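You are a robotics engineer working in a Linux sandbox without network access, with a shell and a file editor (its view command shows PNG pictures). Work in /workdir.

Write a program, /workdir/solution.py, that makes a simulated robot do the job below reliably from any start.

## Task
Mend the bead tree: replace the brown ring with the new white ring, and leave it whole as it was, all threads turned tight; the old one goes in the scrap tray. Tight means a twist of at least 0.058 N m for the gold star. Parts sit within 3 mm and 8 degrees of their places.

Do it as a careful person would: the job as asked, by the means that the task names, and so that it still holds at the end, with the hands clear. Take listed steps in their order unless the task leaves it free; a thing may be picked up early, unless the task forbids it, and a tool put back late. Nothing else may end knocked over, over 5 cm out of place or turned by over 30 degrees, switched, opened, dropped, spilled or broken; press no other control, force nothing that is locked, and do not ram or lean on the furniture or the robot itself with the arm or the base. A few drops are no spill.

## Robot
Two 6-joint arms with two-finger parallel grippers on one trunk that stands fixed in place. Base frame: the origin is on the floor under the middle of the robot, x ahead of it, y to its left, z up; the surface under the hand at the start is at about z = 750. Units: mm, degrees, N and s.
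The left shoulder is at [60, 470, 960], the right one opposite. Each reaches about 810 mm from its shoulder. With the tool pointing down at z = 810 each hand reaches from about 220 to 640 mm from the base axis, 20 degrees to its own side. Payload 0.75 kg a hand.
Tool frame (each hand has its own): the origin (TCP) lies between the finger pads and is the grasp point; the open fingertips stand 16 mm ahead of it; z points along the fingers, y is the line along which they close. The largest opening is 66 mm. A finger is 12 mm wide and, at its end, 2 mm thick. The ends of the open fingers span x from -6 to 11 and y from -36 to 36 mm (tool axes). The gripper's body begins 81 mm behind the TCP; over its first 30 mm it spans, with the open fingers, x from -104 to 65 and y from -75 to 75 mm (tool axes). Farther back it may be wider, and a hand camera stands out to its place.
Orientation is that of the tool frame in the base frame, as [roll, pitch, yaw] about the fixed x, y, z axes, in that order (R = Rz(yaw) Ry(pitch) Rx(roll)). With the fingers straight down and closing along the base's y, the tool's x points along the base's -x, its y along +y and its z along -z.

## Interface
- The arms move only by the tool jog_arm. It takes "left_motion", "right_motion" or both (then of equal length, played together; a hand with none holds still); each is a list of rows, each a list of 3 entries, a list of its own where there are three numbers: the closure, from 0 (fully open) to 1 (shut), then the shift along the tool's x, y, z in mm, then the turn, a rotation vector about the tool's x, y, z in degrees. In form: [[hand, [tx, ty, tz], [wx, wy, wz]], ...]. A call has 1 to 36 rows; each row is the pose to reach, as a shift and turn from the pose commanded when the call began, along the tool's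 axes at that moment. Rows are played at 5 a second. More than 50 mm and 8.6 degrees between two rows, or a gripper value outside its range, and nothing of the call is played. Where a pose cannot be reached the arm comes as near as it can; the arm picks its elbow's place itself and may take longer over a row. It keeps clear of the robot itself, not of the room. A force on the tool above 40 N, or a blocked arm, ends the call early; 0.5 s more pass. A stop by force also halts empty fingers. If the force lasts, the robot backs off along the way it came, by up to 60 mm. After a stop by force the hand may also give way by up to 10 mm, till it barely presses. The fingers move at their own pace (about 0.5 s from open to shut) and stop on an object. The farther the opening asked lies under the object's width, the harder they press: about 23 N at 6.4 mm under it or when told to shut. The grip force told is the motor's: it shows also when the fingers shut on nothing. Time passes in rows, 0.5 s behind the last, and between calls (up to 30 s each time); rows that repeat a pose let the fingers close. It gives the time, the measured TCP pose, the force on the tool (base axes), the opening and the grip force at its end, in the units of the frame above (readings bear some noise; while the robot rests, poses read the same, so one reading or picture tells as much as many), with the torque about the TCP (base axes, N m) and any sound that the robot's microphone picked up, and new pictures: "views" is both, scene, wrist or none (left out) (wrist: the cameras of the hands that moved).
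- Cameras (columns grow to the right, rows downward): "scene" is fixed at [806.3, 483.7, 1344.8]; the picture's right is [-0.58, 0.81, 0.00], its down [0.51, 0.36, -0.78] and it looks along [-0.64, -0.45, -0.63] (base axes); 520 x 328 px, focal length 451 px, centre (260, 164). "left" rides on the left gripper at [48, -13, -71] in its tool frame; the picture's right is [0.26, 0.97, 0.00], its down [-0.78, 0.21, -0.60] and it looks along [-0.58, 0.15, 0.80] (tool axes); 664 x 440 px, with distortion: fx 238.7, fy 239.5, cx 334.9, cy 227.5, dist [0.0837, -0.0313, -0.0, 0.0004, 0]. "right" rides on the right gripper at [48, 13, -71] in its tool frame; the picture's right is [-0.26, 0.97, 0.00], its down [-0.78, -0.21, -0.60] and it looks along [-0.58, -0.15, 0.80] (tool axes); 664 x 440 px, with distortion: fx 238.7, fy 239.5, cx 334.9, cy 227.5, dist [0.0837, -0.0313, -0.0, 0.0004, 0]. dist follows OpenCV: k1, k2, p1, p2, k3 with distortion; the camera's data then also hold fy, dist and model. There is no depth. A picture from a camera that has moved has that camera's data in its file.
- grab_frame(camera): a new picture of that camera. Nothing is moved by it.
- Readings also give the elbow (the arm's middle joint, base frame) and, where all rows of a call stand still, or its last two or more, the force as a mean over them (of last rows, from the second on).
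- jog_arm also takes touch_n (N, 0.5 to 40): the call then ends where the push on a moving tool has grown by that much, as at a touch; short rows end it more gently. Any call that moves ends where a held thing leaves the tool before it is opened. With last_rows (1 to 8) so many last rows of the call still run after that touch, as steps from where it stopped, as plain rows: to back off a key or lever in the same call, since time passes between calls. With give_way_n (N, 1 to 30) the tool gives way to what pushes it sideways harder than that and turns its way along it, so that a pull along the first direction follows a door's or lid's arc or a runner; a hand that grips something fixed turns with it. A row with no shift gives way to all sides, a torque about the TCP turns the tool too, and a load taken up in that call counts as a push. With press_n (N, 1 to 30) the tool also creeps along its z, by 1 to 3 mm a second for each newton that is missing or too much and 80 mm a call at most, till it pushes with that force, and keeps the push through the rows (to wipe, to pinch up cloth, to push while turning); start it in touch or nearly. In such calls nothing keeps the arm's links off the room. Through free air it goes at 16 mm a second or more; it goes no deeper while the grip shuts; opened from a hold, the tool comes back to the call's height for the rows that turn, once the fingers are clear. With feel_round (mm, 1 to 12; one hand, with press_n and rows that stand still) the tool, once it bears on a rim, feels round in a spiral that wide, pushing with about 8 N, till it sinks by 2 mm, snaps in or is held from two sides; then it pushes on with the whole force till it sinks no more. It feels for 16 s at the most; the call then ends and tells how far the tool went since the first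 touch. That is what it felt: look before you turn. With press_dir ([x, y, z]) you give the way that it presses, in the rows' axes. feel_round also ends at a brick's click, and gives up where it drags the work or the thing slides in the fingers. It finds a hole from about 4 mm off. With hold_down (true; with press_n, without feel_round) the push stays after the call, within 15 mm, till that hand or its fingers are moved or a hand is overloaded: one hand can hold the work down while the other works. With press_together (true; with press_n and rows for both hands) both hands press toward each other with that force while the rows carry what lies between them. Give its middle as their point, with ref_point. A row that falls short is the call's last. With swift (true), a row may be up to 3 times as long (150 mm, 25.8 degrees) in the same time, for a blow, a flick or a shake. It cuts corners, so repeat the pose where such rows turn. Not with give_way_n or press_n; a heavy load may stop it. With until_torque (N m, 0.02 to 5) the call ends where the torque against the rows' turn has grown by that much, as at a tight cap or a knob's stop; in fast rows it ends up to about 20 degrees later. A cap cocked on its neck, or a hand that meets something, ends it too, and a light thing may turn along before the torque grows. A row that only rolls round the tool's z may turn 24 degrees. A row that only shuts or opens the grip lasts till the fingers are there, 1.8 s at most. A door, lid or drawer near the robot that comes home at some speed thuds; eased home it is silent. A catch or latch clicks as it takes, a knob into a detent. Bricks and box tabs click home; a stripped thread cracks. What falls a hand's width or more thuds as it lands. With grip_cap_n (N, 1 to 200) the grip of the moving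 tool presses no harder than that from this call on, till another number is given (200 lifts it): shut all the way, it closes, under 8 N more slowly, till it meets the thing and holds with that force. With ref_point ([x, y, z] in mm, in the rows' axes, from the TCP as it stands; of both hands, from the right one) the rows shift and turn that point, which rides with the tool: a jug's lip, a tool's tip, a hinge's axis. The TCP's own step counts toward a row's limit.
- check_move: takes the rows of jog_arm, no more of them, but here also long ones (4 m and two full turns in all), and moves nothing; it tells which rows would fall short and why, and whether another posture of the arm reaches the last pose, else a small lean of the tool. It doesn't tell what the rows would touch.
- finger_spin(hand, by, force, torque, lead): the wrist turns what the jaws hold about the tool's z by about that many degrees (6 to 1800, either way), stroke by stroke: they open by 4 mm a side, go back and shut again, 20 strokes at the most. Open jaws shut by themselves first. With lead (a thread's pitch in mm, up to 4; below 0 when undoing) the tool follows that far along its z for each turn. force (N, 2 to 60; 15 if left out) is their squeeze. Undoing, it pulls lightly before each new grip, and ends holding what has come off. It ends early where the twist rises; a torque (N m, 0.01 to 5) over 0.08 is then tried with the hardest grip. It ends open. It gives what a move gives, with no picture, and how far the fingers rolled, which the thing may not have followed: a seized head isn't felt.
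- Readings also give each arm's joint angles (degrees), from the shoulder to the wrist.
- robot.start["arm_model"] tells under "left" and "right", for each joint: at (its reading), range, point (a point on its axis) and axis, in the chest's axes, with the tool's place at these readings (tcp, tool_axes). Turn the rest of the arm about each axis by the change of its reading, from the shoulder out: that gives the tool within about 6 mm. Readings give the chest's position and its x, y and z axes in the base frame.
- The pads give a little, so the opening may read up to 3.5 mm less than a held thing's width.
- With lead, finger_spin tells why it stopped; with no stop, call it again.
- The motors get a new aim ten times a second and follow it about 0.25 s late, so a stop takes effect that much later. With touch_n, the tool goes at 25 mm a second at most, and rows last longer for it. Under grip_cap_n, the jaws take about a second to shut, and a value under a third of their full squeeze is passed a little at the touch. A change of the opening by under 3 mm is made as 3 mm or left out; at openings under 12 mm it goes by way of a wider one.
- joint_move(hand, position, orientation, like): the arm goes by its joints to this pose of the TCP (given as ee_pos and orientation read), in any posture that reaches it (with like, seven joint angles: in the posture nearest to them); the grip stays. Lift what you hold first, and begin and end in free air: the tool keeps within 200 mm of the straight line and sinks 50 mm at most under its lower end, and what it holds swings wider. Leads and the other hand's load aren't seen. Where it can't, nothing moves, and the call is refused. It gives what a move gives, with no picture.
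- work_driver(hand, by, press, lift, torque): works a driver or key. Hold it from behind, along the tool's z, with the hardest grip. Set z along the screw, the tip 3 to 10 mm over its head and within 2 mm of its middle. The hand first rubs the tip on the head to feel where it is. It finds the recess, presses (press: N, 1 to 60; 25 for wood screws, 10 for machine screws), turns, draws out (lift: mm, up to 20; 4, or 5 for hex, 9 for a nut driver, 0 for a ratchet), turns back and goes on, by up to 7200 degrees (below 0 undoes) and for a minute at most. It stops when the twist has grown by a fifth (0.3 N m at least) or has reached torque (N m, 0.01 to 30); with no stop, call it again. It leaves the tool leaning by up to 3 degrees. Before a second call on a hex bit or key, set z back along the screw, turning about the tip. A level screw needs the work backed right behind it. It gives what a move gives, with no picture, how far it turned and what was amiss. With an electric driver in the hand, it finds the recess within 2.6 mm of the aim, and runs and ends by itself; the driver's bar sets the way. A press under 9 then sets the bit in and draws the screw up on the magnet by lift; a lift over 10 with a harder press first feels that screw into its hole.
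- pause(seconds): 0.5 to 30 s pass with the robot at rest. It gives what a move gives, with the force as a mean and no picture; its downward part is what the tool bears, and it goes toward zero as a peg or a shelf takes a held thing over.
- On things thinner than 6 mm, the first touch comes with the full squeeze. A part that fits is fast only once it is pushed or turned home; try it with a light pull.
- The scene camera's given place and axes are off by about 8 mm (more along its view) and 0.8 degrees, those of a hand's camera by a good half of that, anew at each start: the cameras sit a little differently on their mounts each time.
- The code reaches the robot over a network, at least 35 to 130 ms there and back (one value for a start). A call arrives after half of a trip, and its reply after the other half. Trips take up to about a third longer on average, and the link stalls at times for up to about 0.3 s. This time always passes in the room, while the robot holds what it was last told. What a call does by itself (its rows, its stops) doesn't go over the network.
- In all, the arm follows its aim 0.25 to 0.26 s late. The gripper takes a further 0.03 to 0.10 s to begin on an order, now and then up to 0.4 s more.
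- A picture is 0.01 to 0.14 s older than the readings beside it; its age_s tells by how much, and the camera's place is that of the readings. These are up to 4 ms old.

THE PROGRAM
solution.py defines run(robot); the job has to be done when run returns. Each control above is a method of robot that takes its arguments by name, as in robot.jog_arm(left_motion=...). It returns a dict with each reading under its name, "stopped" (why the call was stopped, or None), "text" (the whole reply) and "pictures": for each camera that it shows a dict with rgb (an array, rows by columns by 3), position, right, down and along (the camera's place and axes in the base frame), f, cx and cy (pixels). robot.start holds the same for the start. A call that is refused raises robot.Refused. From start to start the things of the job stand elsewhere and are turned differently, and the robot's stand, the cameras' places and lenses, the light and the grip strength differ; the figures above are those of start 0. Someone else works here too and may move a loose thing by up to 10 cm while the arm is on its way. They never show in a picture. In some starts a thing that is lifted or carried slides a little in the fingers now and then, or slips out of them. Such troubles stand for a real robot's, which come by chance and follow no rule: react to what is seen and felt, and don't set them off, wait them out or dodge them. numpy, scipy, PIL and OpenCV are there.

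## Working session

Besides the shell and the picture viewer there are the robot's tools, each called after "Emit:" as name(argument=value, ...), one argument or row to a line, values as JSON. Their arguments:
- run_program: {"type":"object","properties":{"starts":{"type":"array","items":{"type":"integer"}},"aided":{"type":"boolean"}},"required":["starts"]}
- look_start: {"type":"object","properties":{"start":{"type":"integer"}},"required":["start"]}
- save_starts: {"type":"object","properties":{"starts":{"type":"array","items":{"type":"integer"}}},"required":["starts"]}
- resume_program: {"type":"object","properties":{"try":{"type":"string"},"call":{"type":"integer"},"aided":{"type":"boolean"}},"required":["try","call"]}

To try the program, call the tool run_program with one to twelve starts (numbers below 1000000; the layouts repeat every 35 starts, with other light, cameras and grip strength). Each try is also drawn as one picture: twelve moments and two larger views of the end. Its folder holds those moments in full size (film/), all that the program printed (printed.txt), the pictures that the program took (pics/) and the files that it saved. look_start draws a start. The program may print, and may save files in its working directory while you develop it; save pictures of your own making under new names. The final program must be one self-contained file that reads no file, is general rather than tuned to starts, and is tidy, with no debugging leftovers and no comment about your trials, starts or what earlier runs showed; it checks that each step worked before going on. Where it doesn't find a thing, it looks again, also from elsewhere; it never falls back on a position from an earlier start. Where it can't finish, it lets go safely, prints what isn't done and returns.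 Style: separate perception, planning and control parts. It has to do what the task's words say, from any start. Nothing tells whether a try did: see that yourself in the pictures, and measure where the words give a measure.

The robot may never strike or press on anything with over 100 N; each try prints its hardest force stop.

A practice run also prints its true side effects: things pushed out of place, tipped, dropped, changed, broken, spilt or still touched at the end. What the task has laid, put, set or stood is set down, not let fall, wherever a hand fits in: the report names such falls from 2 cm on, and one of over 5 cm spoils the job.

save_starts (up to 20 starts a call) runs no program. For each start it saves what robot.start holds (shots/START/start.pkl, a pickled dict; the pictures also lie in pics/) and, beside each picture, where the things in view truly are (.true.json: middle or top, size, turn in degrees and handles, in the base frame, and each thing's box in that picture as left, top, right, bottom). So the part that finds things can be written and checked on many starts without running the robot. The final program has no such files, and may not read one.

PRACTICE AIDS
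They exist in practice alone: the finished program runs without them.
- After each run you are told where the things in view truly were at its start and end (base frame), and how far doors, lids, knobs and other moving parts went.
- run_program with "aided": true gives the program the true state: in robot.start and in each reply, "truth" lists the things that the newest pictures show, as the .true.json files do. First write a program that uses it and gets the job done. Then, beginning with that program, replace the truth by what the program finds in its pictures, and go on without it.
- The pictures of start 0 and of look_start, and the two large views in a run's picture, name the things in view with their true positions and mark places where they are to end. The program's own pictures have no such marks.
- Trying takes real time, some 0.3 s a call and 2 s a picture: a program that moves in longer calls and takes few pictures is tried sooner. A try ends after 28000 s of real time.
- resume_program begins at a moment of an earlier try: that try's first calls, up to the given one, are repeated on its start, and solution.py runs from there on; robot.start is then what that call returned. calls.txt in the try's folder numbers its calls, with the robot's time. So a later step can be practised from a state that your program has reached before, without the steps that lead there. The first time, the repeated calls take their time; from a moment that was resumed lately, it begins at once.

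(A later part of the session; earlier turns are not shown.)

```bash
cd /workdir && cat src/d_control.py src/e_plan.py
```

```text
# ---------------------------------------------------------------------------
# Control
# ---------------------------------------------------------------------------

DOWN = np.diag([-1.0, 1.0, -1.0])
FULL_OPENING = 66.0
FINGERTIPS = np.array([0.0, 0.0, TIP_Z])
JOINTS = [0, 1, 3, 4, 5, 6]


class Trouble(Exception):
    """The job cannot be finished."""


class Mishap(Exception):
    """A step went wrong and may be tried again."""


class Arm:
    """Kinematics of one arm, from the model that the robot gives."""

    def __init__(self, start, side):
        model, chest = start["arm_model"][side], np.array(start["chest position"], float)
        self.home = np.array(model["at"], float)[JOINTS]
        self.limits = np.array(model["range"], float)[JOINTS]
        self.axes = unit(np.array(model["axis"])[JOINTS])
        self.points = np.array(model["point"])[JOINTS] + chest
        self.tool = pose(Rotation.from_matrix(np.array(model["tool_axes"]).T).as_matrix(),
                         np.array(model["tcp"]) + chest)
        self.shoulder, elbow, wrist = self.points[1], self.points[2], self.points[4]
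        self.span = np.linalg.norm(elbow - self.shoulder) + np.linalg.norm(wrist - elbow)
        self.wrist_in_tool = apply(inverse(self.tool), wrist)

    def forward(self, angles):
        """Tool pose and its change (mm, degrees) for each degree of each joint."""
        frame, axes, points = np.eye(4), [], []
        rotations = turn(self.axes * (angles - self.home)[:, None])
        for axis, point, rot in zip(self.axes, self.points, rotations):
            axes.append(frame[:3, :3] @ axis)
            points.append(apply(frame, point))
            frame = frame @ pose(rot, point - rot @ point)
        tool = frame @ self.tool
        levers = np.radians(np.cross(axes, tool[:3, 3] - np.array(points)))
        return tool, np.vstack([levers.T, np.array(axes).T])

    def solve(self, target, angles):
        angles = np.array(angles, float)
        for _ in range(40):
            tool, jacobian = self.forward(angles)
            error = pose_error(tool, target)
            if abs(error).max() < 0.005:
                break
            step = np.linalg.solve(jacobian.T @ jacobian + 1e-3 * np.eye(6), jacobian.T @ error)
            angles += step * min(1.0, 15 / abs(step).max())
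            angles[2] = max(angles[2], 13.0)
        return angles

    def spare_reach(self, target):
        """How much farther (mm) the arm could stretch at this tool pose."""
        return self.span - np.linalg.norm(apply(target, self.wrist_in_tool) - self.shoulder)


def pose_error(now, target):
    return np.r_[target[:3, 3] - now[:3, 3], turn_of(target[:3, :3] @ now[:3, :3].T)]


class Hand:
    """One arm with its gripper and camera.

    Poses are the tool's as read, turned by the lean that the camera has shown it to have.
    Friction holds each joint until its command leads by DEAD_BAND; moves allow for that.
    """

    DEAD_BAND = np.array([0.33, 0.72, 0.42, 0.16, 0.2, 0.3])
    ROLL_LIMIT = 170.0

    def __init__(self, robot, side):
        self.robot, self.side = robot, side
        self.arm = Arm(robot.start, side)
        self.mount = nominal_mount(side)
        self.lean = np.eye(3)
        self.closure = 0.0
        self.lead = np.zeros(6)
        self.take_in(robot.start)

    def take_in(self, reply):
        """Keep a reply's readings; the joint angles are sharpened by the finer pose reading."""
        self.reply = reply
        self.reading = pose(Rotation.from_euler("xyz", reply[f"{self.side}_orientation"],
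                                                degrees=True).as_matrix(), reply[f"{self.side}_ee_pos"])
        self.opening = float(reply[f"{self.side}_width"])
        angles = np.array(reply[f"{self.side}_joint angles"], float)[JOINTS]
        tool, jacobian = self.arm.forward(angles)
        weight = np.array([1, 1, 1, 3, 3, 3.0])
        jacobian = jacobian * weight[:, None]
        self.angles = angles + np.linalg.solve(jacobian.T @ jacobian + 9 * np.eye(6),
                                               jacobian.T @ (pose_error(tool, self.reading) * weight))

    @property
    def pose(self):
        return pose(self.lean @ self.reading[:3, :3], self.reading[:3, 3])

    @property
    def roll_angle(self):
        return self.angles[5]

    def as_read(self, target):
        return pose(self.lean.T @ target[:3, :3], target[:3, 3])

    def picture(self):
        return self.robot.grab_frame(camera=self.side)["pictures"][self.side]

    def look(self):
        return View(self.picture(), self.pose @ self.mount, finger_bodies(self.pose, self.opening))

    def spare_reach(self, target):
        return self.arm.spare_reach(self.as_read(target))

    def within_reach(self, target, point=FINGERTIPS, spare=2.5):
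        """A pose leant about a point of the tool just far enough for the arm to reach it."""
        pivot = apply(target, point)
        axis = unit(np.cross(UP, self.arm.shoulder - pivot))
        for angle in np.arange(0, 45, 0.25):
            leant = shift(*pivot) @ pose(turn(angle * axis)) @ shift(*-pivot) @ target
            if self.spare_reach(leant) >= spare:
                return leant
        raise Trouble("a place is out of reach")

    def play(self, rows, **options):
        """Send rows; a stop that wasn't asked for is a mishap."""
        self.take_in(self.robot.jog_arm(**{f"{self.side}_motion": rows}, **options))
        stopped = self.reply["stopped"]
        if stopped:
            self.lead = np.zeros(6)
            if "until_torque" not in options:
                raise Mishap(stopped)
        return bool(stopped)

    def command(self, aims):
        """Take the joint commands through these aims, one a row."""
        origin = inverse(self.arm.forward(self.angles + self.lead)[0])
        steps = [origin @ self.arm.forward(aim)[0] for aim in aims]
        self.play([[self.closure, step[:3, 3].tolist(), turn_of(step).tolist()] for step in steps])
        self.lead = np.clip(aims[-1] - self.angles, -self.DEAD_BAND - 2, self.DEAD_BAND + 2)

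    def follow(self, path):
        """Go through joint angles, each joint led by its dead band in the way that it goes."""
        lead, leads = np.zeros(6), []
        for step in np.diff(path, axis=0):
            going = (abs(step) > 1e-3) & (abs(path - path[0]).max(axis=0) > 0.025)
            lead = np.where(going, np.sign(step) * self.DEAD_BAND, lead)
            leads.append(lead)
        aims = list(path[1:] + leads)
        self.command([path[0] + leads[0]] + aims if len(aims) > 1 else aims)
        moved = abs(self.angles - path[0])
        trust = np.clip((moved - 0.15) / 4, 0, 0.7) + 0.15 * (moved > 0.15)
        self.lead += trust * (lead - self.lead)

    def line(self, target, pace):
        """Joint angles along the straight way to a pose, rolling the way that the wrist can."""
        start, goal = self.arm.forward(self.angles)[0], self.as_read(target)
        way = goal[:3, 3] - self.reading[:3, 3]
        swing = turn_of(aligning(self.reading[:3, 2], goal[:3, 2]))
        shortest = turn_of(self.reading[:3, :3].T @ turn(-swing) @ goal[:3, :3])[2]
        for twist in (shortest, shortest - np.copysign(360, shortest)):
            count = int(max(np.linalg.norm(way) / pace, np.linalg.norm([*swing, twist]) / 6.5)) + 1
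            path = [self.angles]
            for share in np.arange(1, count + 1) / count:
                rot = turn(share * swing) @ start[:3, :3] @ turn([0, 0, share * twist])
                path.append(self.arm.solve(pose(rot, start[:3, 3] + share * way), path[-1]))
            if abs(path[-1][5]) < self.ROLL_LIMIT + 4:
        raise Mishap("the wrist cannot turn that far")

    def move(self, target, pace=25.0):
        """Go straight to a pose, pace mm a row."""
        target = self.within_reach(target)
        path = self.line(target, pace)
        while len(path) > 35:
            self.follow(path[:31])
            path = self.line(target, pace)
        self.follow(path)

    def rest(self, rows=1):
        """Bring the commands back to where the joints are, so that nothing creeps or pushes."""
        self.command([self.angles] * rows)

    def jacobian(self, point):
        jacobian = self.arm.forward(self.angles)[1]
        jacobian[:3] += np.radians(np.cross(jacobian[3:].T, self.reading[:3, :3] @ point)).T
        return jacobian

    def settle(self, target, across=0.6, along=0.8, tilt=1.0):
        """Nudge the fingertips to within these mm, and the tool's axes to within tilt, of a pose."""
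        target = self.within_reach(target)
        for _ in range(12):
            error = np.r_[apply(target, FINGERTIPS) - apply(self.pose, FINGERTIPS), pose_error(self.pose, target)[3:]]
            if np.linalg.norm(error[:2]) < across and abs(error[2]) < along and abs(error[3:]).max() < tilt:
                return
            if np.linalg.norm(error[:3]) > 6 or np.linalg.norm(error[3:]) > 3:
                self.move(target, 8.0)
            else:
                self.follow(np.array([self.angles, self.angles + self.nudge(error)]))

    def nudge(self, error):
        """The joint steps that best undo an error of the fingertips with few joints moving."""
        weight = np.array([1, 1, 0.7, 0.6, 0.6, 0.3])
        jacobian, error = self.jacobian(FINGERTIPS) * weight[:, None], error * weight
        unsteady = 0.07 ** 2 * (jacobian ** 2).sum(axis=0)
        best = (error @ error, np.zeros(6))
        for choice in range(1, 64):
            used = np.flatnonzero([choice >> k & 1 for k in range(6)])
            part = jacobian[:, used]
            step = np.zeros(6)
            step[used] = np.linalg.solve(part.T @ part + 0.05 * np.eye(len(used)), part.T @ error)
            cost = ((jacobian @ step - error) ** 2).sum() + 0.5 * unsteady[used].sum()
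            best = min(best, (cost, step), key=lambda option: option[0])
        return best[1]

    def lower(self, point, goal, step=1.5, give=4.5):
        """Go on down in small steps, the wrist steering a point of the tool toward a goal.

        Returns whether it got there; if not, something bears it and the command lies give mm deeper.
        """
        expected = apply(self.pose, point)[2]
        while True:
            error = goal - apply(self.pose, point)
            expected = min(expected, goal[2] - error[2] + 1)
            if error[2] > -0.4 or goal[2] - error[2] - expected > give:
                return error[2] > -0.4
            drop = np.clip(-error[2], 0.7, step)
            expected -= drop
            jacobian = self.jacobian(point)
            steps = np.linalg.solve(jacobian.T @ jacobian + 1e-3 * np.eye(6), -drop * jacobian[2])
            steps[3:5] += np.linalg.solve(jacobian[:2, 3:5], 0.7 * np.clip(error[:2], -2, 2))
            self.command([self.angles + self.lead + steps])

    def jaws(self, opening):
        self.closure = float(np.clip(1 - opening / FULL_OPENING, 0, 1))
        self.rest(3)

    def roll(self, degrees, pace=22.0, **options):
        """Turn the last joint alone, clockwise as seen from the wrist; tells whether a twist ended it."""
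        count = int(np.ceil(abs(degrees) / pace))
        return self.play([[self.closure, [0, 0, 0], [0, 0, degrees * (k + 1) / count]] for k in range(count)],
                         **options)
# ---------------------------------------------------------------------------
# Planning
# ---------------------------------------------------------------------------

TABLE_HEIGHT = 750.0
TRAVEL_HEIGHT = 145.0       # of the TCP over the table: clear of the whole tree
OVERVIEW_HEIGHT = 250.0
RING_GRIP = np.array([2.5, 0.0, TIP_Z - 2.5])       # where a held ring's middle lies in the tool
STAR_GRIP = np.array([0.0, 0.0, TIP_Z + 15.0])      # where the held star's foot lies


def down(at, yaw=0.0, point=(0, 0, 0)):
    """The tool pointing straight down, with this point of it at a place."""
    return pose(turn([0, 0, yaw]) @ DOWN, at) @ shift(*-np.asarray(point, float))


def heading_of(frame):
    return float(np.degrees(np.arctan2(-frame[0, 1], frame[1, 1])))


def underside(shape):
    return np.array([0.0, 0.0, 0.0 if shape is STAR else -RING_HEIGHT / 2])


def placing(held, point, at, yaw=0.0):
    """The tool pose that holds a part (pose held in the tool) level, with a point of it at a place."""
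    rot = turn([0, 0, yaw]) @ DOWN
    rot = aligning(rot @ held[:3, 2], UP) @ rot
    return pose(rot, at - rot @ apply(held, point))


def pulled_in(hand, target, spare=25.0):
    """A pose brought toward the shoulder until the arm reaches it without leaning."""
    inward = shift(*5 * unit((hand.arm.shoulder - target[:3, 3]) * [1, 1, 0]))
    for _ in range(120):
        if hand.spare_reach(target) >= spare:
            break
        target = inward @ target
    return target


def overview_pose(hand, place, table):
    """A pose from which the hand's camera sees the table round a place."""
    return pulled_in(hand, down([max(place[0] - 10, 250.0), place[1], table + OVERVIEW_HEIGHT]))


def parking_spot(hand, clearance, tree, table):
    """The bare place nearest to the tree that has room for the fingers and is easy to reach."""
    places = Overhead.GRID[::2, ::2].reshape(-1, 2)
    away = np.linalg.norm(places - tree.at[:2], axis=1)
    stretch = np.linalg.norm(places - hand.arm.shoulder[:2], axis=1)
    room = clearance.at(places)
    usable = (away > 110) & (stretch > 260) & (stretch < hand.arm.span - 40) & (room > 42)
    if not usable.any():
        return None
    cost = away + 8 * np.maximum(60 - room, 0)
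    return np.r_[places[usable][cost[usable].argmin()], table]


def fits_wrist(hand, at, yaw):
    """Whether the last joint can take this yaw over a place, with some play left."""
    toward = np.asarray(at)[:2] - hand.arm.shoulder[:2]
    return abs(wrap(yaw - np.degrees(np.arctan2(toward[1], toward[0])))) < hand.ROLL_LIMIT - 15


def clear_of_tree(tool, tree):
    """How far the camera and the gripper's body stay from the tree's axis, or above its top."""
    body = [[x, y, -81] for x in (-104, -60, -20, 20, 65) for y in (-75, -35, 0, 35, 75)]
    camera = [[x, y, -55] for x in (30, 50, 70) for y in (-35, 0, 35)]
    points = apply(tool, body + camera) - tree.at
    top = STAR_SEAT + 33 if tree.top is STAR else ROD_TOP
    return float(np.maximum(np.linalg.norm(points[:, :2], axis=1) - 20, 3 * (points[:, 2] - top)).min())


def ring_grip_yaw(hand, clearance, tree, ring, at):
    """The yaw at which open fingers best fit round a ring on the table."""
    def cost(yaw):
        upright = down(at, yaw, RING_GRIP)
        tool = hand.within_reach(upright, RING_GRIP, 8.0)
        tips = [[TIP_X, side * (ring.width / 2 + out), TIP_Z] for side in (1, -1) for out in (12, 22)]
        crowding = max(18 - clearance.at(apply(tool, tips)).min(), 0) + max(25 - clear_of_tree(tool, tree), 0)
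        return 10 * crowding + 400 * abs(tool[2, 1]) + 0.2 * abs(yaw)

    return min((yaw for yaw in range(-180, 180, 10) if fits_wrist(hand, at, yaw)), key=cost)


def flat_grip_yaw(hand, at, heading, tree):
    """Of the two yaws that close the fingers along the same line, the one that suits better."""
    def cost(yaw):
        return 10 * max(25 - clear_of_tree(hand.within_reach(down(at, yaw, FINGERTIPS)), tree), 0) + 0.2 * abs(yaw)

    return min((yaw for yaw in (wrap(heading), wrap(heading + 180)) if fits_wrist(hand, at, yaw)), key=cost)
```

```bash
cd /workdir && cat src/f_job.py; cat dev/build.py dev/wrap.py dev/lib.py dev/mont.py
```

```text
# ---------------------------------------------------------------------------
# The job
# ---------------------------------------------------------------------------

class Job:
    """Takes the tree apart down to the brown ring and builds it up again, with one hand."""

    TRIES = 5
    STAR_OPENING = 40.0
    SEARCH = [(0, 0), (0, 0), (1.3, 0), (-1.3, 0), (0, 1.3), (0, -1.3),
              (2.3, 1), (-2.3, -1), (-1, 2.3), (1, -2.3), (2, -1.7), (-2, 1.7)]

    def __init__(self, robot):
        self.robot = robot
        self.hands = [Hand(robot, side) for side in ("left", "right")]
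        self.hand = self.hands[0]
        self.table = TABLE_HEIGHT
        self.tree = Tree(np.eye(4))
        self.places = {}        # where loose things were last seen
        self.load = None        # (shape, pose in the tool) of what the fingers hold

    def steps(self):
        """The job as (what it achieves, action)s."""
        upper = (TOP_RING, BLUE_RING, RED_RING)
        return ([("finding the tree", self.prepare)]
                + [(f"taking off the {part.name}", partial(self.set_aside, part)) for part in (STAR, *upper)]
                + [("putting the brown ring in the scrap tray", self.scrap)]
                + [(f"putting on the {ring.name}", partial(self.put_on, ring)) for ring in (WHITE_RING, *upper[::-1])]
                + [("screwing the gold star on tight", self.crown)])

    def attempt(self, action):
        for _ in range(self.TRIES):
            try:
                return action()
            except (Mishap, self.robot.Refused) as mishap:
                print(f"Trying again: {mishap}")
                self.recover()
        raise Trouble("it went wrong too often")

    def recover(self):
        """Find out whether the load is still held, and get the hand up into free air."""
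        hand = self.hand
        hand.rest(2)
        if self.load and hand.opening < self.load[0].width - 4:
            self.places[self.load[0]] = hand.pose[:3, 3]
            self.load = None
        if not self.load and hand.closure == 1:
            hand.jaws(hand.opening + 14)
        self.rise()

    # --- getting about -----------------------------------------------------

    def rise(self):
        lift = self.table + TRAVEL_HEIGHT - self.hand.pose[2, 3]
        if lift > 8:
            self.hand.move(shift(z=lift) @ self.hand.pose, 12.0)

    def travel(self, target):
        """Go up, across and down to a pose."""
        self.rise()
        lift = self.table + TRAVEL_HEIGHT - target[2, 3]
        if lift > 8:
            self.hand.move(shift(z=lift) @ target)
        self.hand.move(target, 12.0 if lift > 8 else 25.0)

    def withdraw(self, hand):
        hand.move(down([320.0, 0.8 * hand.arm.shoulder[1], self.table + 290]))

    def scene_view(self):
        return View(self.robot.grab_frame(camera="scene")["pictures"]["scene"])

    def overview(self, place):
        self.travel(overview_pose(self.hand, place, self.table))
        return self.hand.look()

    def overviews(self, near, spot):
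        """Views round a place, then round the places that spot finds from the scene camera, then all over."""
        for offset in ((0, 0), (-70, 0), (70, 0)):
            yield self.overview(near[:2] + offset)
        self.withdraw(self.hand)
        for place in spot(self.scene_view()):
            yield self.overview(place)
        for offset in ((0, 150), (0, -150), (-110, 150), (-110, -150), (110, 150), (110, -150), (-50, 320), (-50, -320)):
            yield self.overview(self.tree.at[:2] + offset)

    # --- finding things ----------------------------------------------------

    def prepare(self):
        """Choose the hand that reaches the tree best, and get to know its camera."""
        for hand in self.hands:
            self.withdraw(hand)
        views = [self.scene_view()] + [View(hand.picture()) for hand in self.hands]
        views += [View(picture) for picture in self.robot.start["pictures"].values()]
        sightings = [found for view in views for found in spot_trees(view, self.tree.model, self.table)]
        self.tree.frame = max(sightings, key=lambda found: found[0])[1] if sightings else shift(400, 0, self.table)
        self.hand = max(self.hands, key=lambda hand: hand.spare_reach(down(self.tree.at)))
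        self.calibrate()
        self.find_tree()
        rings = spot_rings(views[0], WHITE_RING, self.table)
        self.places[WHITE_RING] = rings[0][1] if rings else self.tree.at
        self.tray = spot_tray(views[0], self.table)

    def calibrate(self):
        hand = self.hand
        for offset in ((-120, 140), (-120, -140), (-60, 220), (-160, 0)):
            self.travel(pulled_in(hand, down(self.tree.at + [*offset, 170])))
            pictures = []
            for opening in (FULL_OPENING, 33.0):
                hand.jaws(opening)
                pictures.append((hand.picture(), hand.opening))
            hand.mount, quality = find_mount(pictures, hand.side)
            hand.jaws(FULL_OPENING)
            if quality > 0.75:
                return
        raise Trouble("the fingertips are not clear in the hand's camera")

    def find_tree(self):
        """Search for the tree and measure it."""
        tree = self.tree

        def spot(view):
            return [frame[:2, 3] for _, frame in spot_trees(view, tree.model, self.table)]

        for view in self.overviews(tree.at, spot):
            for place in spot(view)[:2]:
                tree.frame = shift(*place, self.table - TABLE_LEVEL) @ pose(tree.frame[:3, :3])
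                self.travel(pulled_in(self.hand, down([place[0] - 10, place[1], self.table + TRAVEL_HEIGHT + 15]), 5))
                if self.survey_tree(40.0, 8.0) and self.look_at_tree():
                    return
        raise Trouble("the tree is not to be found")

    def look_at_tree(self):
        """Measure the tree from where its rod or star shows well."""
        high = self.tree.top is STAR
        target = down(self.tree.at + ([-15, 0, 103] if high else [-32, 0, 75]))
        if np.linalg.norm(self.hand.pose[:2, 3] - self.tree.at[:2]) > 50:
            self.travel(target)
        else:
            self.hand.move(shift(z=max(target[2, 3] - self.hand.pose[2, 3], 0)) @ self.hand.pose, 10.0)
            self.hand.move(target, 15.0)
        self.hand.rest()
        return self.survey_tree(14.0, 1.5)

    def survey_tree(self, reach, tilt):
        """Measure the tree from here; as it stands upright, this also shows how the hand leans."""
        hand, tree = self.hand, self.tree
        fit = tree.survey(hand.look(), reach, tilt)
        if fit.match < 0.5:
            return False
        in_tool = inverse(hand.pose) @ fit.frame
        hand.lean = aligning(fit.axis, UP) @ hand.lean
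        fit.frame = hand.pose @ in_tool
        tree.accept(fit)
        self.table = tree.at[2] + TABLE_LEVEL
        self.sight = fit
        return True

    def check_tree(self):
        if not self.look_at_tree():
            self.find_tree()

    def track_tree(self, reach=0.0):
        """Measure the tree and the load in one picture."""
        view = self.hand.look()
        fit = self.tree.track(view, self.measure_load(view, self.tree.bodies), reach)
        if fit.match < 0.4:
            raise Mishap("the tree is not where it was")
        self.tree.frame = fit.frame

    def measure_load(self, view, others=()):
        """Bring the load's pose in the tool up to date; returns it as a list of bodies."""
        if not self.load:
            return []
        shape, held = self.load
        parts, frame = [(shape, np.eye(4))], self.hand.pose @ held
        fit = refine(view, frame, parts, others, (1.5, 1.5, 1.5, 2, 2, 5), reaches=(3, 2, 1.5))
        if fit.match < 0.6:
            frame, _ = slide(view, frame, parts, others, 10.0, (-4, 0, 4))
            fit = max(fit, refine(view, frame, parts, others, (4, 4, 4, 10, 10, 15)), key=lambda f: f.match)
        if fit.match < 0.35:
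            raise Mishap(f"the {shape.name} is not seen in the fingers")
        self.load = shape, inverse(self.hand.pose) @ fit.frame
        return fit.bodies

    def free_spot(self):
        tree, toward = self.tree, np.sign(self.hand.arm.shoulder[1])
        for offset in ((-75, 170), (-75, 290), (20, 170), (-75, -170)):
            view = self.overview(tree.at[:2] + np.multiply(offset, [1, toward]))
            spot = parking_spot(self.hand, Clearance(view, self.table), tree, self.table)
            if spot is not None:
                return spot
        raise Trouble("there is no room on the table")

    def find_tray(self):
        def spot(view):
            tray = spot_tray(view, self.table)
            return [] if tray is None else [tray[:2, 3]]

        for view in self.overviews(self.tree.at if self.tray is None else self.tray[:3, 3], spot):
            self.tray = spot_tray(view, self.table)
            if self.tray is not None:
                return
        raise Trouble("the scrap tray is not to be found")

    # --- picking up and setting down ---------------------------------------

    def grip(self, shape, frame):
        """Shut the fingers on a part that lies between them."""
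        hand = self.hand
        hand.jaws(0)
        if not shape.width - 3.5 < hand.opening < shape.width + 2.5:
            raise Mishap(f"the fingers missed the {shape.name}")
        held = inverse(hand.pose) @ frame
        held[1, 3] = 0
        self.load = shape, held

    def release(self):
        self.hand.jaws(self.opening_for(self.load[0]))
        self.load = None

    def opening_for(self, shape):
        return self.STAR_OPENING if shape is STAR else min(shape.width + 14, FULL_OPENING)

    def pick_up(self, shape):
        """Get a part into the fingers, wherever it is."""
        if self.load:
            return
        if self.tree.top is shape:
            self.unscrew() if shape is STAR else self.lift_off(shape)
        else:
            self.lift_from_table(shape)

    def lift_off(self, ring):
        hand, tree = self.hand, self.tree
        self.check_tree()
        hand.jaws(self.opening_for(ring))
        hand.move(down(tree.on_rod(ROD_TOP + 12), 0, RING_GRIP), 12.0)
        self.track_tree(8.0)
        hand.move(down(tree.top_frame[:3, 3], 0, RING_GRIP), 6.0)
        self.track_tree()
        hand.settle(down(tree.top_frame[:3, 3], 0, RING_GRIP), across=1.0)
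        self.grip(ring, tree.top_frame)
        tree.parts.pop()
        hand.move(shift(z=tree.on_rod(ROD_TOP + 14)[2] - apply(hand.pose, RING_GRIP)[2]) @ hand.pose, 4.0)

    def lift_from_table(self, shape):
        hand = self.hand
        point = STAR_GRIP if shape is STAR else RING_GRIP

        def spot(view):
            found = spot_stars(view, self.table) if shape is STAR else spot_rings(view, shape, self.table)
            return [place for _, place in found if np.linalg.norm(place - self.tree.at[:2]) > 40]

        for view in self.overviews(self.places[shape], spot):
            fits = [fit_loose(view, shape, [*place, self.table - underside(shape)[2]]) for place in spot(view)]
            fit = max(fits, key=lambda f: f.match, default=None)
            if fit and fit.match > 0.55:
                break
        else:
            raise Trouble(f"the {shape.name} is not to be found")
        at = view.on_level(view.project(fit.at), self.table - underside(shape)[2])[0]
        self.places[shape] = at
        if shape is STAR:
            yaw = flat_grip_yaw(hand, at, heading_of(fit.frame), self.tree)
        else:
            clearance = Clearance(view, self.table, at[:2], shape.width / 2 + 9)
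            yaw = ring_grip_yaw(hand, clearance, self.tree, shape, at)
        hand.jaws(self.opening_for(shape))
        self.travel(hand.within_reach(down(at, yaw, point), point, 8.0) @ shift(z=-50))
        for reach, back in ((25.0, 22.0), (6.0, 0.0), (3.0, 0.0)):
            fit = fit_loose(hand.look(), shape, at, reach)
            if fit.match < 0.55:
                raise Mishap(f"the {shape.name} is not where it was")
            at = fit.at
            if shape is STAR:
                yaw += wrap(heading_of(fit.frame) - yaw, 180)
            target = hand.within_reach(down(at, yaw, point), point, 8.0) @ shift(z=-back)
            hand.move(target, 6.0) if reach > 3 else hand.settle(target, across=0.6 if shape is STAR else 1.0)
        self.grip(shape, fit.frame)
        hand.move(shift(z=15) @ hand.pose, 4.0)
        self.measure_load(hand.look())

    def set_down(self, spot, yaw=0.0):
        """Lower the load until the surface at a spot bears it, and let go."""
        hand = self.hand
        shape, held = self.load
        point = apply(held, underside(shape))
        target = hand.within_reach(placing(held, underside(shape), spot, yaw), point, 8.0)
        sag = shape.width / 2 * np.linalg.norm((target @ held)[:2, 2])
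        self.travel(shift(z=sag + 30) @ target)
        self.measure_load(hand.look())
        hand.move(shift(z=sag + 8) @ target, 6.0)
        if hand.lower(point, spot - [0, 0, 14], 2.5) or apply(hand.pose, point)[2] > spot[2] + sag + 9:
            raise Mishap(f"the {shape.name} finds no level place")
        self.places[shape] = spot
        self.release()
        hand.move(hand.pose @ shift(z=-25), 6.0)

    def set_aside(self, shape):
        spot = self.free_spot()
        self.pick_up(shape)
        self.set_down(spot, wrap(heading_of(self.hand.pose), 180) if shape is STAR else 0.0)

    def scrap(self):
        hand = self.hand
        self.find_tray()
        self.pick_up(BROWN_RING)
        self.travel(pulled_in(hand, down([self.tray[0, 3] + 25, self.tray[1, 3], self.table + TRAVEL_HEIGHT + 20]), 5))
        self.tray = spot_tray(hand.look(), self.table)
        if self.tray is None:
            raise Mishap("the scrap tray is not where it was")
        spot = self.tray[:3, 3]
        self.set_down(spot, flat_grip_yaw(hand, spot, heading_of(self.tray) + 90, self.tree))

    # --- the rod -----------------------------------------------------------

    def thread_on(self, depth):
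        """Bring the load's hole over the rod and lower it until the rod is this deep in it."""
        hand, tree = self.hand, self.tree
        bottom = underside(self.load[0])

        def hover(height):
            return placing(self.load[1], bottom, tree.on_rod(ROD_TOP + height))

        def sink(offset, height, step):
            return hand.lower(apply(self.load[1], bottom), tree.on_rod(ROD_TOP + height) + [*offset, 0], step)

        self.travel(hover(20))
        self.track_tree(15.0)
        for offset in self.SEARCH:
            hand.move(shift(*offset) @ hover(8), 4.0)
            self.track_tree()
            sink(offset, 2.5, 1.3)
            self.track_tree()
            sink(offset, -depth - 2, 1.5)
            self.track_tree()
            if self.load_height() < ROD_TOP - depth:
                return
            hand.move(shift(z=16) @ hand.pose, 4.0)
        raise Mishap("the hole does not find the rod")

    def load_height(self):
        """Height of the load's underside on the tree."""
        shape, held = self.load
        return apply(inverse(self.tree.frame) @ self.hand.pose @ held, underside(shape))[2]

    def put_on(self, ring):
        hand, tree = self.hand, self.tree
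        self.check_tree()
        self.pick_up(ring)
        self.thread_on(3.5)
        seat = RING_HEIGHT * (len(tree.parts) - 0.5)
        point = apply(self.load[1], underside(ring))
        hand.lower(point, tree.on_rod(seat - 1), 3.0)
        self.track_tree()
        if self.load_height() > seat + 4:
            raise Mishap(f"the {ring.name} sticks on the rod")
        spun = heading_of(inverse(tree.frame) @ hand.pose @ self.load[1])
        self.release()
        tree.parts.append((ring, shift(z=seat + RING_HEIGHT / 2) @ spin(spun)))
        self.check_tree()

    # --- the star ----------------------------------------------------------

    def star_grip(self, yaw):
        return down(self.tree.top_frame[:3, 3], yaw, STAR_GRIP)

    def centre_on_star(self):
        """Measure the star between the open fingers and centre the hand on it."""
        hand, tree = self.hand, self.tree
        play = [(0.2, 0.2, 0.7, 10) if shape is STAR else (0, 0, 0, 3) for shape, _ in tree.model]
        fit = refine(hand.look(), tree.frame, tree.model, (), (4, 4, 1.5, 0.5, 0.5, 5), play)
        if fit.match < 0.4:
            raise Mishap("the tree is not where it was")
        tree.accept(fit)
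        yaw = heading_of(hand.pose)
        hand.settle(self.star_grip(yaw + wrap(heading_of(tree.top_frame) - yaw, 180)), along=1.0, tilt=1.5)

    def reach_for_star(self, sense):
        """Put the open fingers round the star on the tree, with room to turn it this way."""
        hand, tree = self.hand, self.tree
        self.check_tree()
        hand.jaws(self.STAR_OPENING)
        hand.move(down(tree.at + [0, 0, 103]), 12.0)
        ahead = wrap(heading_of(tree.top_frame) - heading_of(hand.pose), 180)
        options = [a for a in (ahead - 180, ahead, ahead + 180) if abs(hand.roll_angle + a) < hand.ROLL_LIMIT]
        hand.roll(-max(options, key=lambda a: sense * a))
        self.survey_tree(8.0, 1.5)
        yaw = heading_of(hand.pose)
        hand.move(shift(z=8) @ self.star_grip(yaw), 6.0)
        self.centre_on_star()

    def unscrew(self):
        hand, tree = self.hand, self.tree
        self.reach_for_star(-1)
        for stroke in range(14):
            hand.jaws(0)
            angle = min(180, hand.ROLL_LIMIT - hand.roll_angle)
            hand.roll(-angle)
            tree.parts[-1] = STAR, shift(z=0.37 * (stroke < 12)) @ tree.parts[-1][1] @ spin(angle)
            if stroke == 13:
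                break
            hand.jaws(self.STAR_OPENING)
            hand.roll(180)
            self.centre_on_star()
        self.grip(STAR, tree.top_frame)
        tree.parts.pop()
        hand.move(shift(z=14) @ hand.pose, 3.0)
        self.track_tree()

    def crown(self):
        self.check_tree()
        self.pick_up(STAR)
        self.thread_on(1.0)


def run(robot):
    job = Job(robot)
    for name, action in job.steps():
        job.attempt(action)
"""build.py [final] | [run call step [experiment.py]]"""
import sys,glob,pickle
src=''.join(open(f).read().rstrip('\n')+'\n\n\n' for f in sorted(glob.glob('/workdir/src/[a-y]_*.py'))).rstrip('\n')+'\n'
a=sys.argv[1:]
if a!=['final']:
    res=None; exp='EXPERIMENT = None\n'
    if len(a)>=3:
        L=pickle.load(open(f'/workdir/runs/{a[0]}/log.pkl','rb')); e=[x for x in L['log'] if x['call']==int(a[1])][0]
        res=dict(model=L['model'],state=e['state'],call=e['call'],step=int(a[2]))
    if len(a) in (1,4): exp=open('/workdir/dev/'+a[-1]).read()
    src+='RESUME = %r\n'%res+open('/workdir/dev/wrap.py').read()+exp
compile(src,'solution.py','exec'); open('/workdir/solution.py','w').write(src)

# ---- development wrapper ----
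import pickle, functools, traceback, time as _time
np.set_printoptions(precision=2, suppress=True, linewidth=200)
LOG = []; STACK = []; JOB = [None]; CALLS = [0]
NAMES = {'large green ring': 'large green bead ring', 'red ring': 'red bead ring', 'blue ring': 'blue bead ring', 'small green ring': 'small green bead ring'}
def _tr(rep, *names):
    out = []
    for n in names:
        for t in rep.get('truth') or []:
            if t['name'] == NAMES.get(n, n) and 'centre' in t: out.append('%s %s y%.0f t%.0f' % (n[:7], np.array(t['centre']).astype(int).tolist(), t['yaw'], t['tilt'])); break
    return ' | '.join(out)
def say(*a):
    h = JOB[0].hand; print('%4d %4.0f' % (CALLS[0], h.reply['time_s']), ' ' * len(STACK), *a)
class Spy:
    def __init__(self, robot): self._r = robot; self.start = robot.start; self.Refused = robot.Refused
    def __getattr__(self, n):
        f = getattr(self._r, n)
        def g(**k):
            r = f(**k); CALLS[0] += 1
            if r.get('stopped'): say('STOP', r['stopped'][:150])
            odd = [x for x in r if 'reach' in x or 'sound' in x or 'heard' in x]
            if odd: say('NOTE', [(x[:60], str(r[x])[:80]) for x in odd])
            if n == 'grab_frame' and JOB[0]:
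                j = JOB[0]; h = j.hand; p = dict(r['pictures'][k['camera']]); p['rgb'] = cv2.imencode('.png', p['rgb'])[1]
                LOG.append(dict(tag='/'.join(STACK), call=CALLS[0], cam=k['camera'], pic=p, pose=h.pose, mount=h.mount, opening=h.opening, truth=r.get('truth'), state=state(j)))
            return r
        return g
def state(j):
    h = j.hand
    return dict(side=h.side, mount=h.mount.tolist(), lean=h.lean.tolist(), closure=h.closure, lead=h.lead.tolist(), table=float(j.table), frame=j.tree.frame.tolist(),
                parts=[(s.name, p.tolist()) for s, p in j.tree.parts], places={s.name: np.array(p).tolist() for s, p in j.places.items()},
                load=j.load and (j.load[0].name, j.load[1].tolist()), extra={k: (v.tolist() if isinstance(v, np.ndarray) else v) for k, v in vars(j).items() if k in ('tray', 'home', 'tight')})
SHAPES = {s.name: s for s in (BASE_RING, BROWN_RING, WHITE_RING, RED_RING, BLUE_RING, TOP_RING, STAR)}
def restore(j, s):
    j.hand = h = [x for x in j.hands if x.side == s['side']][0]
    h.mount, h.lean, h.closure, h.lead, j.table, j.tree.frame = np.array(s['mount']), np.array(s['lean']), s['closure'], np.array(s['lead']), s['table'], np.array(s['frame'])
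    j.tree.parts = [(SHAPES[n], np.array(p)) for n, p in s['parts']]; j.places = {SHAPES[n]: np.array(p) for n, p in s['places'].items()}
    j.load = s['load'] and (SHAPES[s['load'][0]], np.array(s['load'][1]))
    for k, v in s['extra'].items(): setattr(j, k, np.array(v) if isinstance(v, list) else v)
def trace(cls, name, after=None):
    f = getattr(cls, name)
    @functools.wraps(f)
    def g(self, *a, **k):
        label = name + ''.join(':' + x.name for x in a if isinstance(x, Shape))
        if after is None: say(label)
        STACK.append(label)
        try: r = f(self, *a, **k)
        finally: STACK.pop()
        if after: after(self, r, *a)
        return r
    setattr(cls, name, g)
def _rel(j):
    if not j.load: return ''
    s, held = j.load; p = apply(j.hand.pose @ held, underside(s)) - j.tree.on_rod(ROD_TOP)
    return 'rel %s held %s %s' % (p, held[:3, 3], np.degrees(held[:2, 2]))
for n in ('prepare', 'find_tree', 'set_aside', 'scrap', 'put_on', 'crown', 'lift_from_table', 'lift_off', 'unscrew', 'thread_on', 'set_down', 'recover', 'find_tray', 'screw_down', 'stand_up'):
    if hasattr(Job, n): trace(Job, n)
trace(Job, 'calibrate', lambda j, r: say('mount', j.hand.side, j.hand.mount[:3, 3]))
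trace(Job, 'survey_tree', lambda j, r, *a: say('survey', r, j.tree.at, 'lean', turn_of(j.hand.lean), 'off', np.array([p[:2, 3] for _, p in j.tree.parts]).ravel(), _tr(j.hand.reply, 'black marble plinth')))
trace(Job, 'track_tree', lambda j, r, *a: say('track', j.tree.at, _rel(j)))
trace(Job, 'free_spot', lambda j, r: say('spot', r))
trace(Job, 'grip', lambda j, r, s, f: say('grip', j.hand.opening, j.load[1][:3, 3], _tr(j.hand.reply, s.name)))
trace(Job, 'release', lambda j, r: say('released at', j.hand.pose[:3, 3], 'table %.1f' % j.table))
trace(Job, 'centre_on_star', lambda j, r: say('star', j.tree.parts[-1][1][:3, 3], 'tree', j.tree.at, 'hd %.0f' % heading_of(j.tree.frame), 'q6 %.0f' % j.hand.roll_angle, _tr(j.hand.reply, 'gold star', 'black marble plinth')))
def _fits(owner, name):
    f = getattr(owner, name) if owner else globals()[name]
    def g(*a, **k):
        r = f(*a, **k); LOG[-1].setdefault('fits', []).append((name, r.frame, [(s.name, p) for s, p in r.parts], r.edges.points, r.edges.found & (abs(r.edges.offset) < .8)))
        say('  ~', name, r.parts[0][0].name if name == 'fit_loose' else '', '%.2f' % r.match, r.at, np.degrees(r.axis[:2]), ' '.join('%.1f' % r.edges.match(i) for i in range(len(r.parts))) if owner else ''); return r
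    setattr(owner, name, g) if owner else globals().__setitem__(name, g)
_fits(Tree, 'survey'); _fits(Tree, 'track'); _fits(None, 'fit_loose')
_init = Job.__init__
def _job_init(self, robot):
    if RESUME: robot.start.update(RESUME['model'])
    _init(self, robot); JOB[0] = self
    if RESUME: restore(self, RESUME['state']); CALLS[0] = RESUME['call']
Job.__init__ = _job_init
_steps = Job.steps
Job.steps = lambda self: _steps(self)[RESUME['step']:] if RESUME else _steps(self)
_run = run
def run(robot):
    try: (EXPERIMENT or _run)(Spy(robot))
    except Exception: traceback.print_exc(limit=-3)
    finally:
        pickle.dump(dict(log=LOG, model={k: robot.start[k] for k in ('arm_model', 'chest position')}), open('log.pkl', 'wb'))
        print(' ' * 1500)
import glob, pickle, sys, time
for f in sorted(glob.glob('/workdir/src/[a-y]_*.py')): exec(compile(open(f).read(), f, 'exec'))
np.set_printoptions(precision=2, suppress=True, linewidth=160)
from mont import montage, crop
def toolpose(st, side): return pose(Rotation.from_euler('xyz', st[side+'_orientation'], degrees=True).as_matrix(), st[side+'_ee_pos'])
def draw(view, fits, size=120, k=4, centre=None, gamma=.75):
    c = np.round(view.project(fits[0].edges.points).mean(0) if centre is None else centre)
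    im = crop(np.clip(view.rgb, 0, 255).astype(np.uint8), c[0], c[1], size, size, k, gamma)
    for f in fits:
        e = f.edges
        for u, o, ok in zip(view.project(e.points), e.offset, e.found):
            q = np.round((u - c + size // 2 + .5) * k - .5).astype(int)
            cv2.rectangle(im, (int(q[0]), int(q[1])), (int(q[0]) + 1, int(q[1]) + 1), (255, 255, 255) if ok and abs(o) < .8 else (255, 0, 255), -1)
    return im
import pickle,sys,numpy as np,cv2
def montage(ims,cols,path='/workdir/pics/m.png',labels=None):
    ims=[np.ascontiguousarray(i[:,:,::-1]) for i in ims]
    if labels:
        for i,l in zip(ims,labels): cv2.putText(i,str(l),(4,16),0,0.5,(0,255,255),1)
    while len(ims)%cols: ims.append(np.zeros_like(ims[0]))
    cv2.imwrite(path,np.vstack([np.hstack(ims[i:i+cols]) for i in range(0,len(ims),cols)]))
def crop(im,cx,cy,w,h,k,gamma=1.0):
    im=cv2.copyMakeBorder(im,300,300,300,300,0)
    c=im[int(cy)+300-h//2:int(cy)+300+h//2,int(cx)+300-w//2:int(cx)+300+w//2]
    c=cv2.resize(c,None,fx=k,fy=k,interpolation=cv2.INTER_CUBIC)
    return (255*(c/255.)**gamma).astype(np.uint8)
```

```bash
cd /workdir && grep -v '~' runs/014_start15/printed.txt | cut -c1-210 | head -150
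```

```text
   0    0  prepare
  11   13   mount left [ 48.45 -11.44 -72.72]
  11   13   find_tree
  15   17    survey True [449.22 -10.11 819.25] lean [12.01 -0.67  0.  ] off [ 0.12  0.03 -0.35 -0.11  0.39  0.08  0.29  0.01  0.28  0.1  -0.26 -0.04] black m [440, 20, 793] y-90 t0
  16   17    STOP stopped in row 1 (left hand): the force on the tool passed its limit at 40 N (the readings are from after the stop); the commanded pose is now the mea
Trying again: stopped in row 1 (left hand): the force on the tool passed its limit at 40 N (the readings are from after the stop); the commanded pose is now the measured one
  16   19  recover
  18   21  prepare
  29   34   mount left [ 48.41 -11.51 -72.78]
  29   34   find_tree
  33   38    survey True [432.03  12.35 791.91] lean [ 8.15 -1.1   0.07] off [-0.41  0.22 -0.68  0.04  0.02  0.18  0.01  0.02  0.15 -0.07  0.33 -0.14] black m [440, 20, 793] y-90 t0
  37   42    survey True [434.82  12.36 791.34] lean [ 8.06 -2.78  0.19] off [ 0.16  0.21 -0.33  0.1   0.32  0.17  0.05  0.05  0.16 -0.07 -0.13 -0.17] black m [440, 20, 793] y-90 t0
  37   42  set_aside:gold star
  39   45   spot [448.   152.   752.84]
  39   45   unscrew
  42   49    survey True [435.63  11.66 791.46] lean [ 8.12 -3.21  0.22] off [ 0.32  0.1  -0.18 -0.01  0.4   0.18  0.09  0.07  0.14  0.   -0.27 -0.13] black m [440, 20, 793] y-90 t0
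  46   53    survey True [437.79  12.2  792.01] lean [ 8.68 -2.45  0.15] off [ 0.04  0.25 -0.1   0.52 -0.02 -0.26 -0.01 -0.11 -0.02 -0.3   0.04 -0.03] black m [440, 20, 793] y-90 t0
  58   63    star [ 0.03 -0.01 41.39] tree [436.35  12.9  791.78] hd 1 q6 -46 gold st [440, 20, 845] y-90 t0 | black m [440, 20, 793] y-90 t0
  71   76    star [-0.33  0.14 41.86] tree [435.76  12.01 792.16] hd 2 q6 -47 gold st [439, 19, 846] y90 t0 | black m [439, 19, 793] y-68 t0
  88   94    star [-0.38  0.24 42.26] tree [433.86  13.57 792.2 ] hd -1 q6 -48 gold st [437, 21, 846] y-92 t0 | black m [437, 21, 793] y-67 t0
 105  110    star [-0.34  0.22 42.68] tree [434.55  13.92 792.19] hd 4 q6 -49 gold st [438, 21, 846] y87 t0 | black m [438, 21, 793] y-42 t0
 122  128    star [-0.06  0.33 42.86] tree [433.39  14.58 792.11] hd 8 q6 -51 gold st [437, 21, 847] y-94 t0 | black m [437, 21, 793] y-42 t0
 139  144    star [ 0.5   0.38 42.86] tree [432.4   13.33 792.25] hd 13 q6 -52 gold st [436, 20, 847] y84 t0 | black m [436, 20, 793] y-36 t0
 156  162    star [ 0.82  0.41 43.27] tree [432.55  14.37 792.71] hd 13 q6 -53 gold st [436, 21, 847] y-96 t0 | black m [436, 21, 793] y-36 t0
 171  177    star [ 0.62  0.45 43.57] tree [433.28  16.3  792.34] hd 15 q6 -53 gold st [437, 23, 848] y84 t0 | black m [437, 23, 793] y-34 t0
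 180  188    star [ 0.55  0.44 44.18] tree [433.35  16.1  791.95] hd 16 q6 -55 gold st [437, 23, 848] y-98 t0 | black m [437, 23, 793] y-33 t0
 197  204    star [ 0.89  0.44 44.25] tree [433.01  17.18 792.6 ] hd 16 q6 -55 gold st [437, 24, 848] y81 t0 | black m [437, 24, 793] y-33 t0
 214  221    star [ 0.26  0.7  44.51] tree [435.64  16.84 792.39] hd 16 q6 -56 gold st [438, 23, 849] y-100 t0 | black m [438, 23, 793] y-33 t0
 227  235    star [ 0.71  0.55 45.34] tree [434.21  18.02 792.1 ] hd 16 q6 -56 gold st [438, 25, 849] y80 t0 | black m [438, 25, 793] y-33 t0
 244  252    star [ 0.73  0.56 45.65] tree [435.3   17.71 792.13] hd 16 q6 -58 gold st [439, 24, 849] y-101 t0 | black m [439, 24, 793] y-33 t0
 251  261    star [ 0.87  0.73 45.42] tree [435.48  18.29 792.65] hd 16 q6 -59 gold st [439, 25, 850] y78 t0 | black m [439, 25, 793] y-33 t0
 254  266    grip 5.5 [-1.31  0.   32.51] gold st [440, 26, 850] y-102 t2
 256  267    track [434.78  18.84 792.31] rel [-0.86  1.11 11.5 ] held [ 0.29 -0.1  32.19] [-0.74  0.32]
 256  267   set_down
 268  281    released at [446.6 152.7 780.4] table 753.5
 269  282  set_aside:small green ring
 272  288   spot [400.   200.   753.51]
 272  288   lift_off:small green ring
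 276  293    survey True [434.37  16.91 791.61] lean [ 7.81 -2.41  0.16] off [ 0.02  0.19 -0.64  0.33  0.18  0.01 -0.21 -0.14  0.   -0.19] black m [439, 25, 793] y-33 t0
 279  296    track [434.77  17.83 791.39] 
 281  298    track [435.26  17.56 791.97] 
 289  305    grip 24.4 [ 2.91  0.   17.72] small g [439, 25, 827] y-34 t0
 290  307   set_down
 304  322    released at [403.7 197.  770.8] table 753.1
 305  324  set_aside:blue ring
 308  328   spot [324.   216.   753.11]
 308  328   lift_off:blue ring
 312  333    survey True [433.43  17.6  791.3 ] lean [ 7.74 -2.19  0.15] off [ 0.07  0.33 -0.53  0.41  0.23  0.15 -0.12 -0.08] black m [439, 26, 793] y-33 t0
 315  336    track [433.22  19.14 791.2 ] 
 317  338    track [434.46  18.33 791.99] 
 330  349    grip 31.9 [ 3.41  0.   14.6 ] blue ri [439, 24, 816] y-33 t0
 331  351   set_down
 344  366    released at [327.8 214.5 770.8] table 752.8
 345  368  set_aside:red ring
 348  373   spot [452.  240.  752.8]
 348  373   lift_off:red ring
 352  378    survey True [434.03  16.19 791.3 ] lean [ 7.79 -2.93  0.2 ] off [ 0.11  0.28 -0.69  0.12  0.01 -0.17] black m [439, 25, 793] y-34 t0
 355  380    track [434.66  17.2  790.66] 
 357  383    track [435.06  16.99 791.88] 
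 370  394    grip 39.6 [ 4.53  0.   15.37] red rin [439, 22, 807] y-33 t0
 371  397   set_down
 383  411    released at [457.3 237.6 770.9] table 752.8
 384  413  scrap
 384  413   find_tray
 387  419   lift_off:brown ring
 391  424    survey True [433.38  14.25 791.75] lean [ 7.86 -2.69  0.18] off [ 0.08  0.11 -0.25  0.07] black m [439, 23, 793] y-34 t0
 394  427    track [434.38  15.25 791.82] 
 396  429    track [434.62  15.54 792.44] 
Trying again: the fingers missed the brown ring
 409  440  recover
 412  444  scrap
 412  444   find_tray
 414  447   lift_off:brown ring
 418  452    survey True [433.02  17.69 791.41] lean [ 8.05 -2.51  0.16] off [ 0.13 -0.26  0.02  0.49] black m [438, 26, 793] y-34 t0
 421  455    track [433.91  18.4  791.64] 
 423  458    track [434.71  18.39 792.45] 
 429  463    grip 47.7 [ 1.43  0.   14.25] brown r [438, 25, 798] y-34 t0
 433  470   set_down
 435  472    STOP stopped in row 3 (left hand): the force on the tool passed its limit at 40 N (the readings are from after the stop); the commanded pose is now the mea
Trying again: stopped in row 3 (left hand): the force on the tool passed its limit at 40 N (the readings are from after the stop); the commanded pose is now the measured one
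 435  474  recover
 436  474  scrap
 436  474   find_tray
 440  479   set_down
 441  479    STOP stopped in row 5 (left hand): the force on the tool passed its limit at 40 N (the readings are from after the stop); the commanded pose is now the mea
Trying again: stopped in row 5 (left hand): the force on the tool passed its limit at 40 N (the readings are from after the stop); the commanded pose is now the measured one
 441  482  recover
 442  483  scrap
 442  483   find_tray
 446  487   set_down
 447  487    STOP stopped in row 15 (left hand): the force on the tool passed its limit at 40 N (the readings are from after the stop); the commanded pose is now the me
Trying again: stopped in row 15 (left hand): the force on the tool passed its limit at 40 N (the readings are from after the stop); the commanded pose is now the measured one
 447  492  recover
 448  493  scrap
 448  493   find_tray
 452  499   set_down
 453  499    STOP stopped in row 5 (left hand): the force on the tool passed its limit at 40 N (the readings are from after the stop); the commanded pose is now the mea
Trying again: stopped in row 5 (left hand): the force on the tool passed its limit at 40 N (the readings are from after the stop); the commanded pose is now the measured one
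 453  501  recover
 454  501   STOP stopped in row 1 (left hand): the force on the tool passed its limit at 40 N (the readings are from after the stop); the commanded pose is now the mea
Traceback (most recent call last):
  File "solution.py", line 884, in follow
    self.command([path[0] + leads[0]] + aims if len(aims) > 1 else aims)
  File "solution.py", line 873, in command
    self.play([[self.closure, step[:3, 3].tolist(), turn_of(step).tolist()] for step in steps])
  File "solution.py", line 866, in play
    raise Mishap(stopped)
<run_path>.Mishap: stopped in row 5 (left hand): the force on the tool passed its limit at 40 N (the readings are from after the stop); the commanded pose is now the measured one

During handling of the above exception, another exception occurred:

Traceback (most recent call last):
  File "solution.py", line 916, in rest
    self.command([self.angles] * rows)
  File "solution.py", line 873, in command
    self.play([[self.closure, step[:3, 3].tolist(), turn_of(step).tolist()] for step in steps])
  File "solution.py", line 866, in play
    raise Mishap(stopped)
<run_path>.Mishap: stopped in row 1 (left hand): the force on the tool passed its limit at 40 N (the readings are from after the stop); the commanded pose is now the measured one



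------------------------------------------------------------------------------------------------------------------------------------------------------------------------------------------------------------------
```

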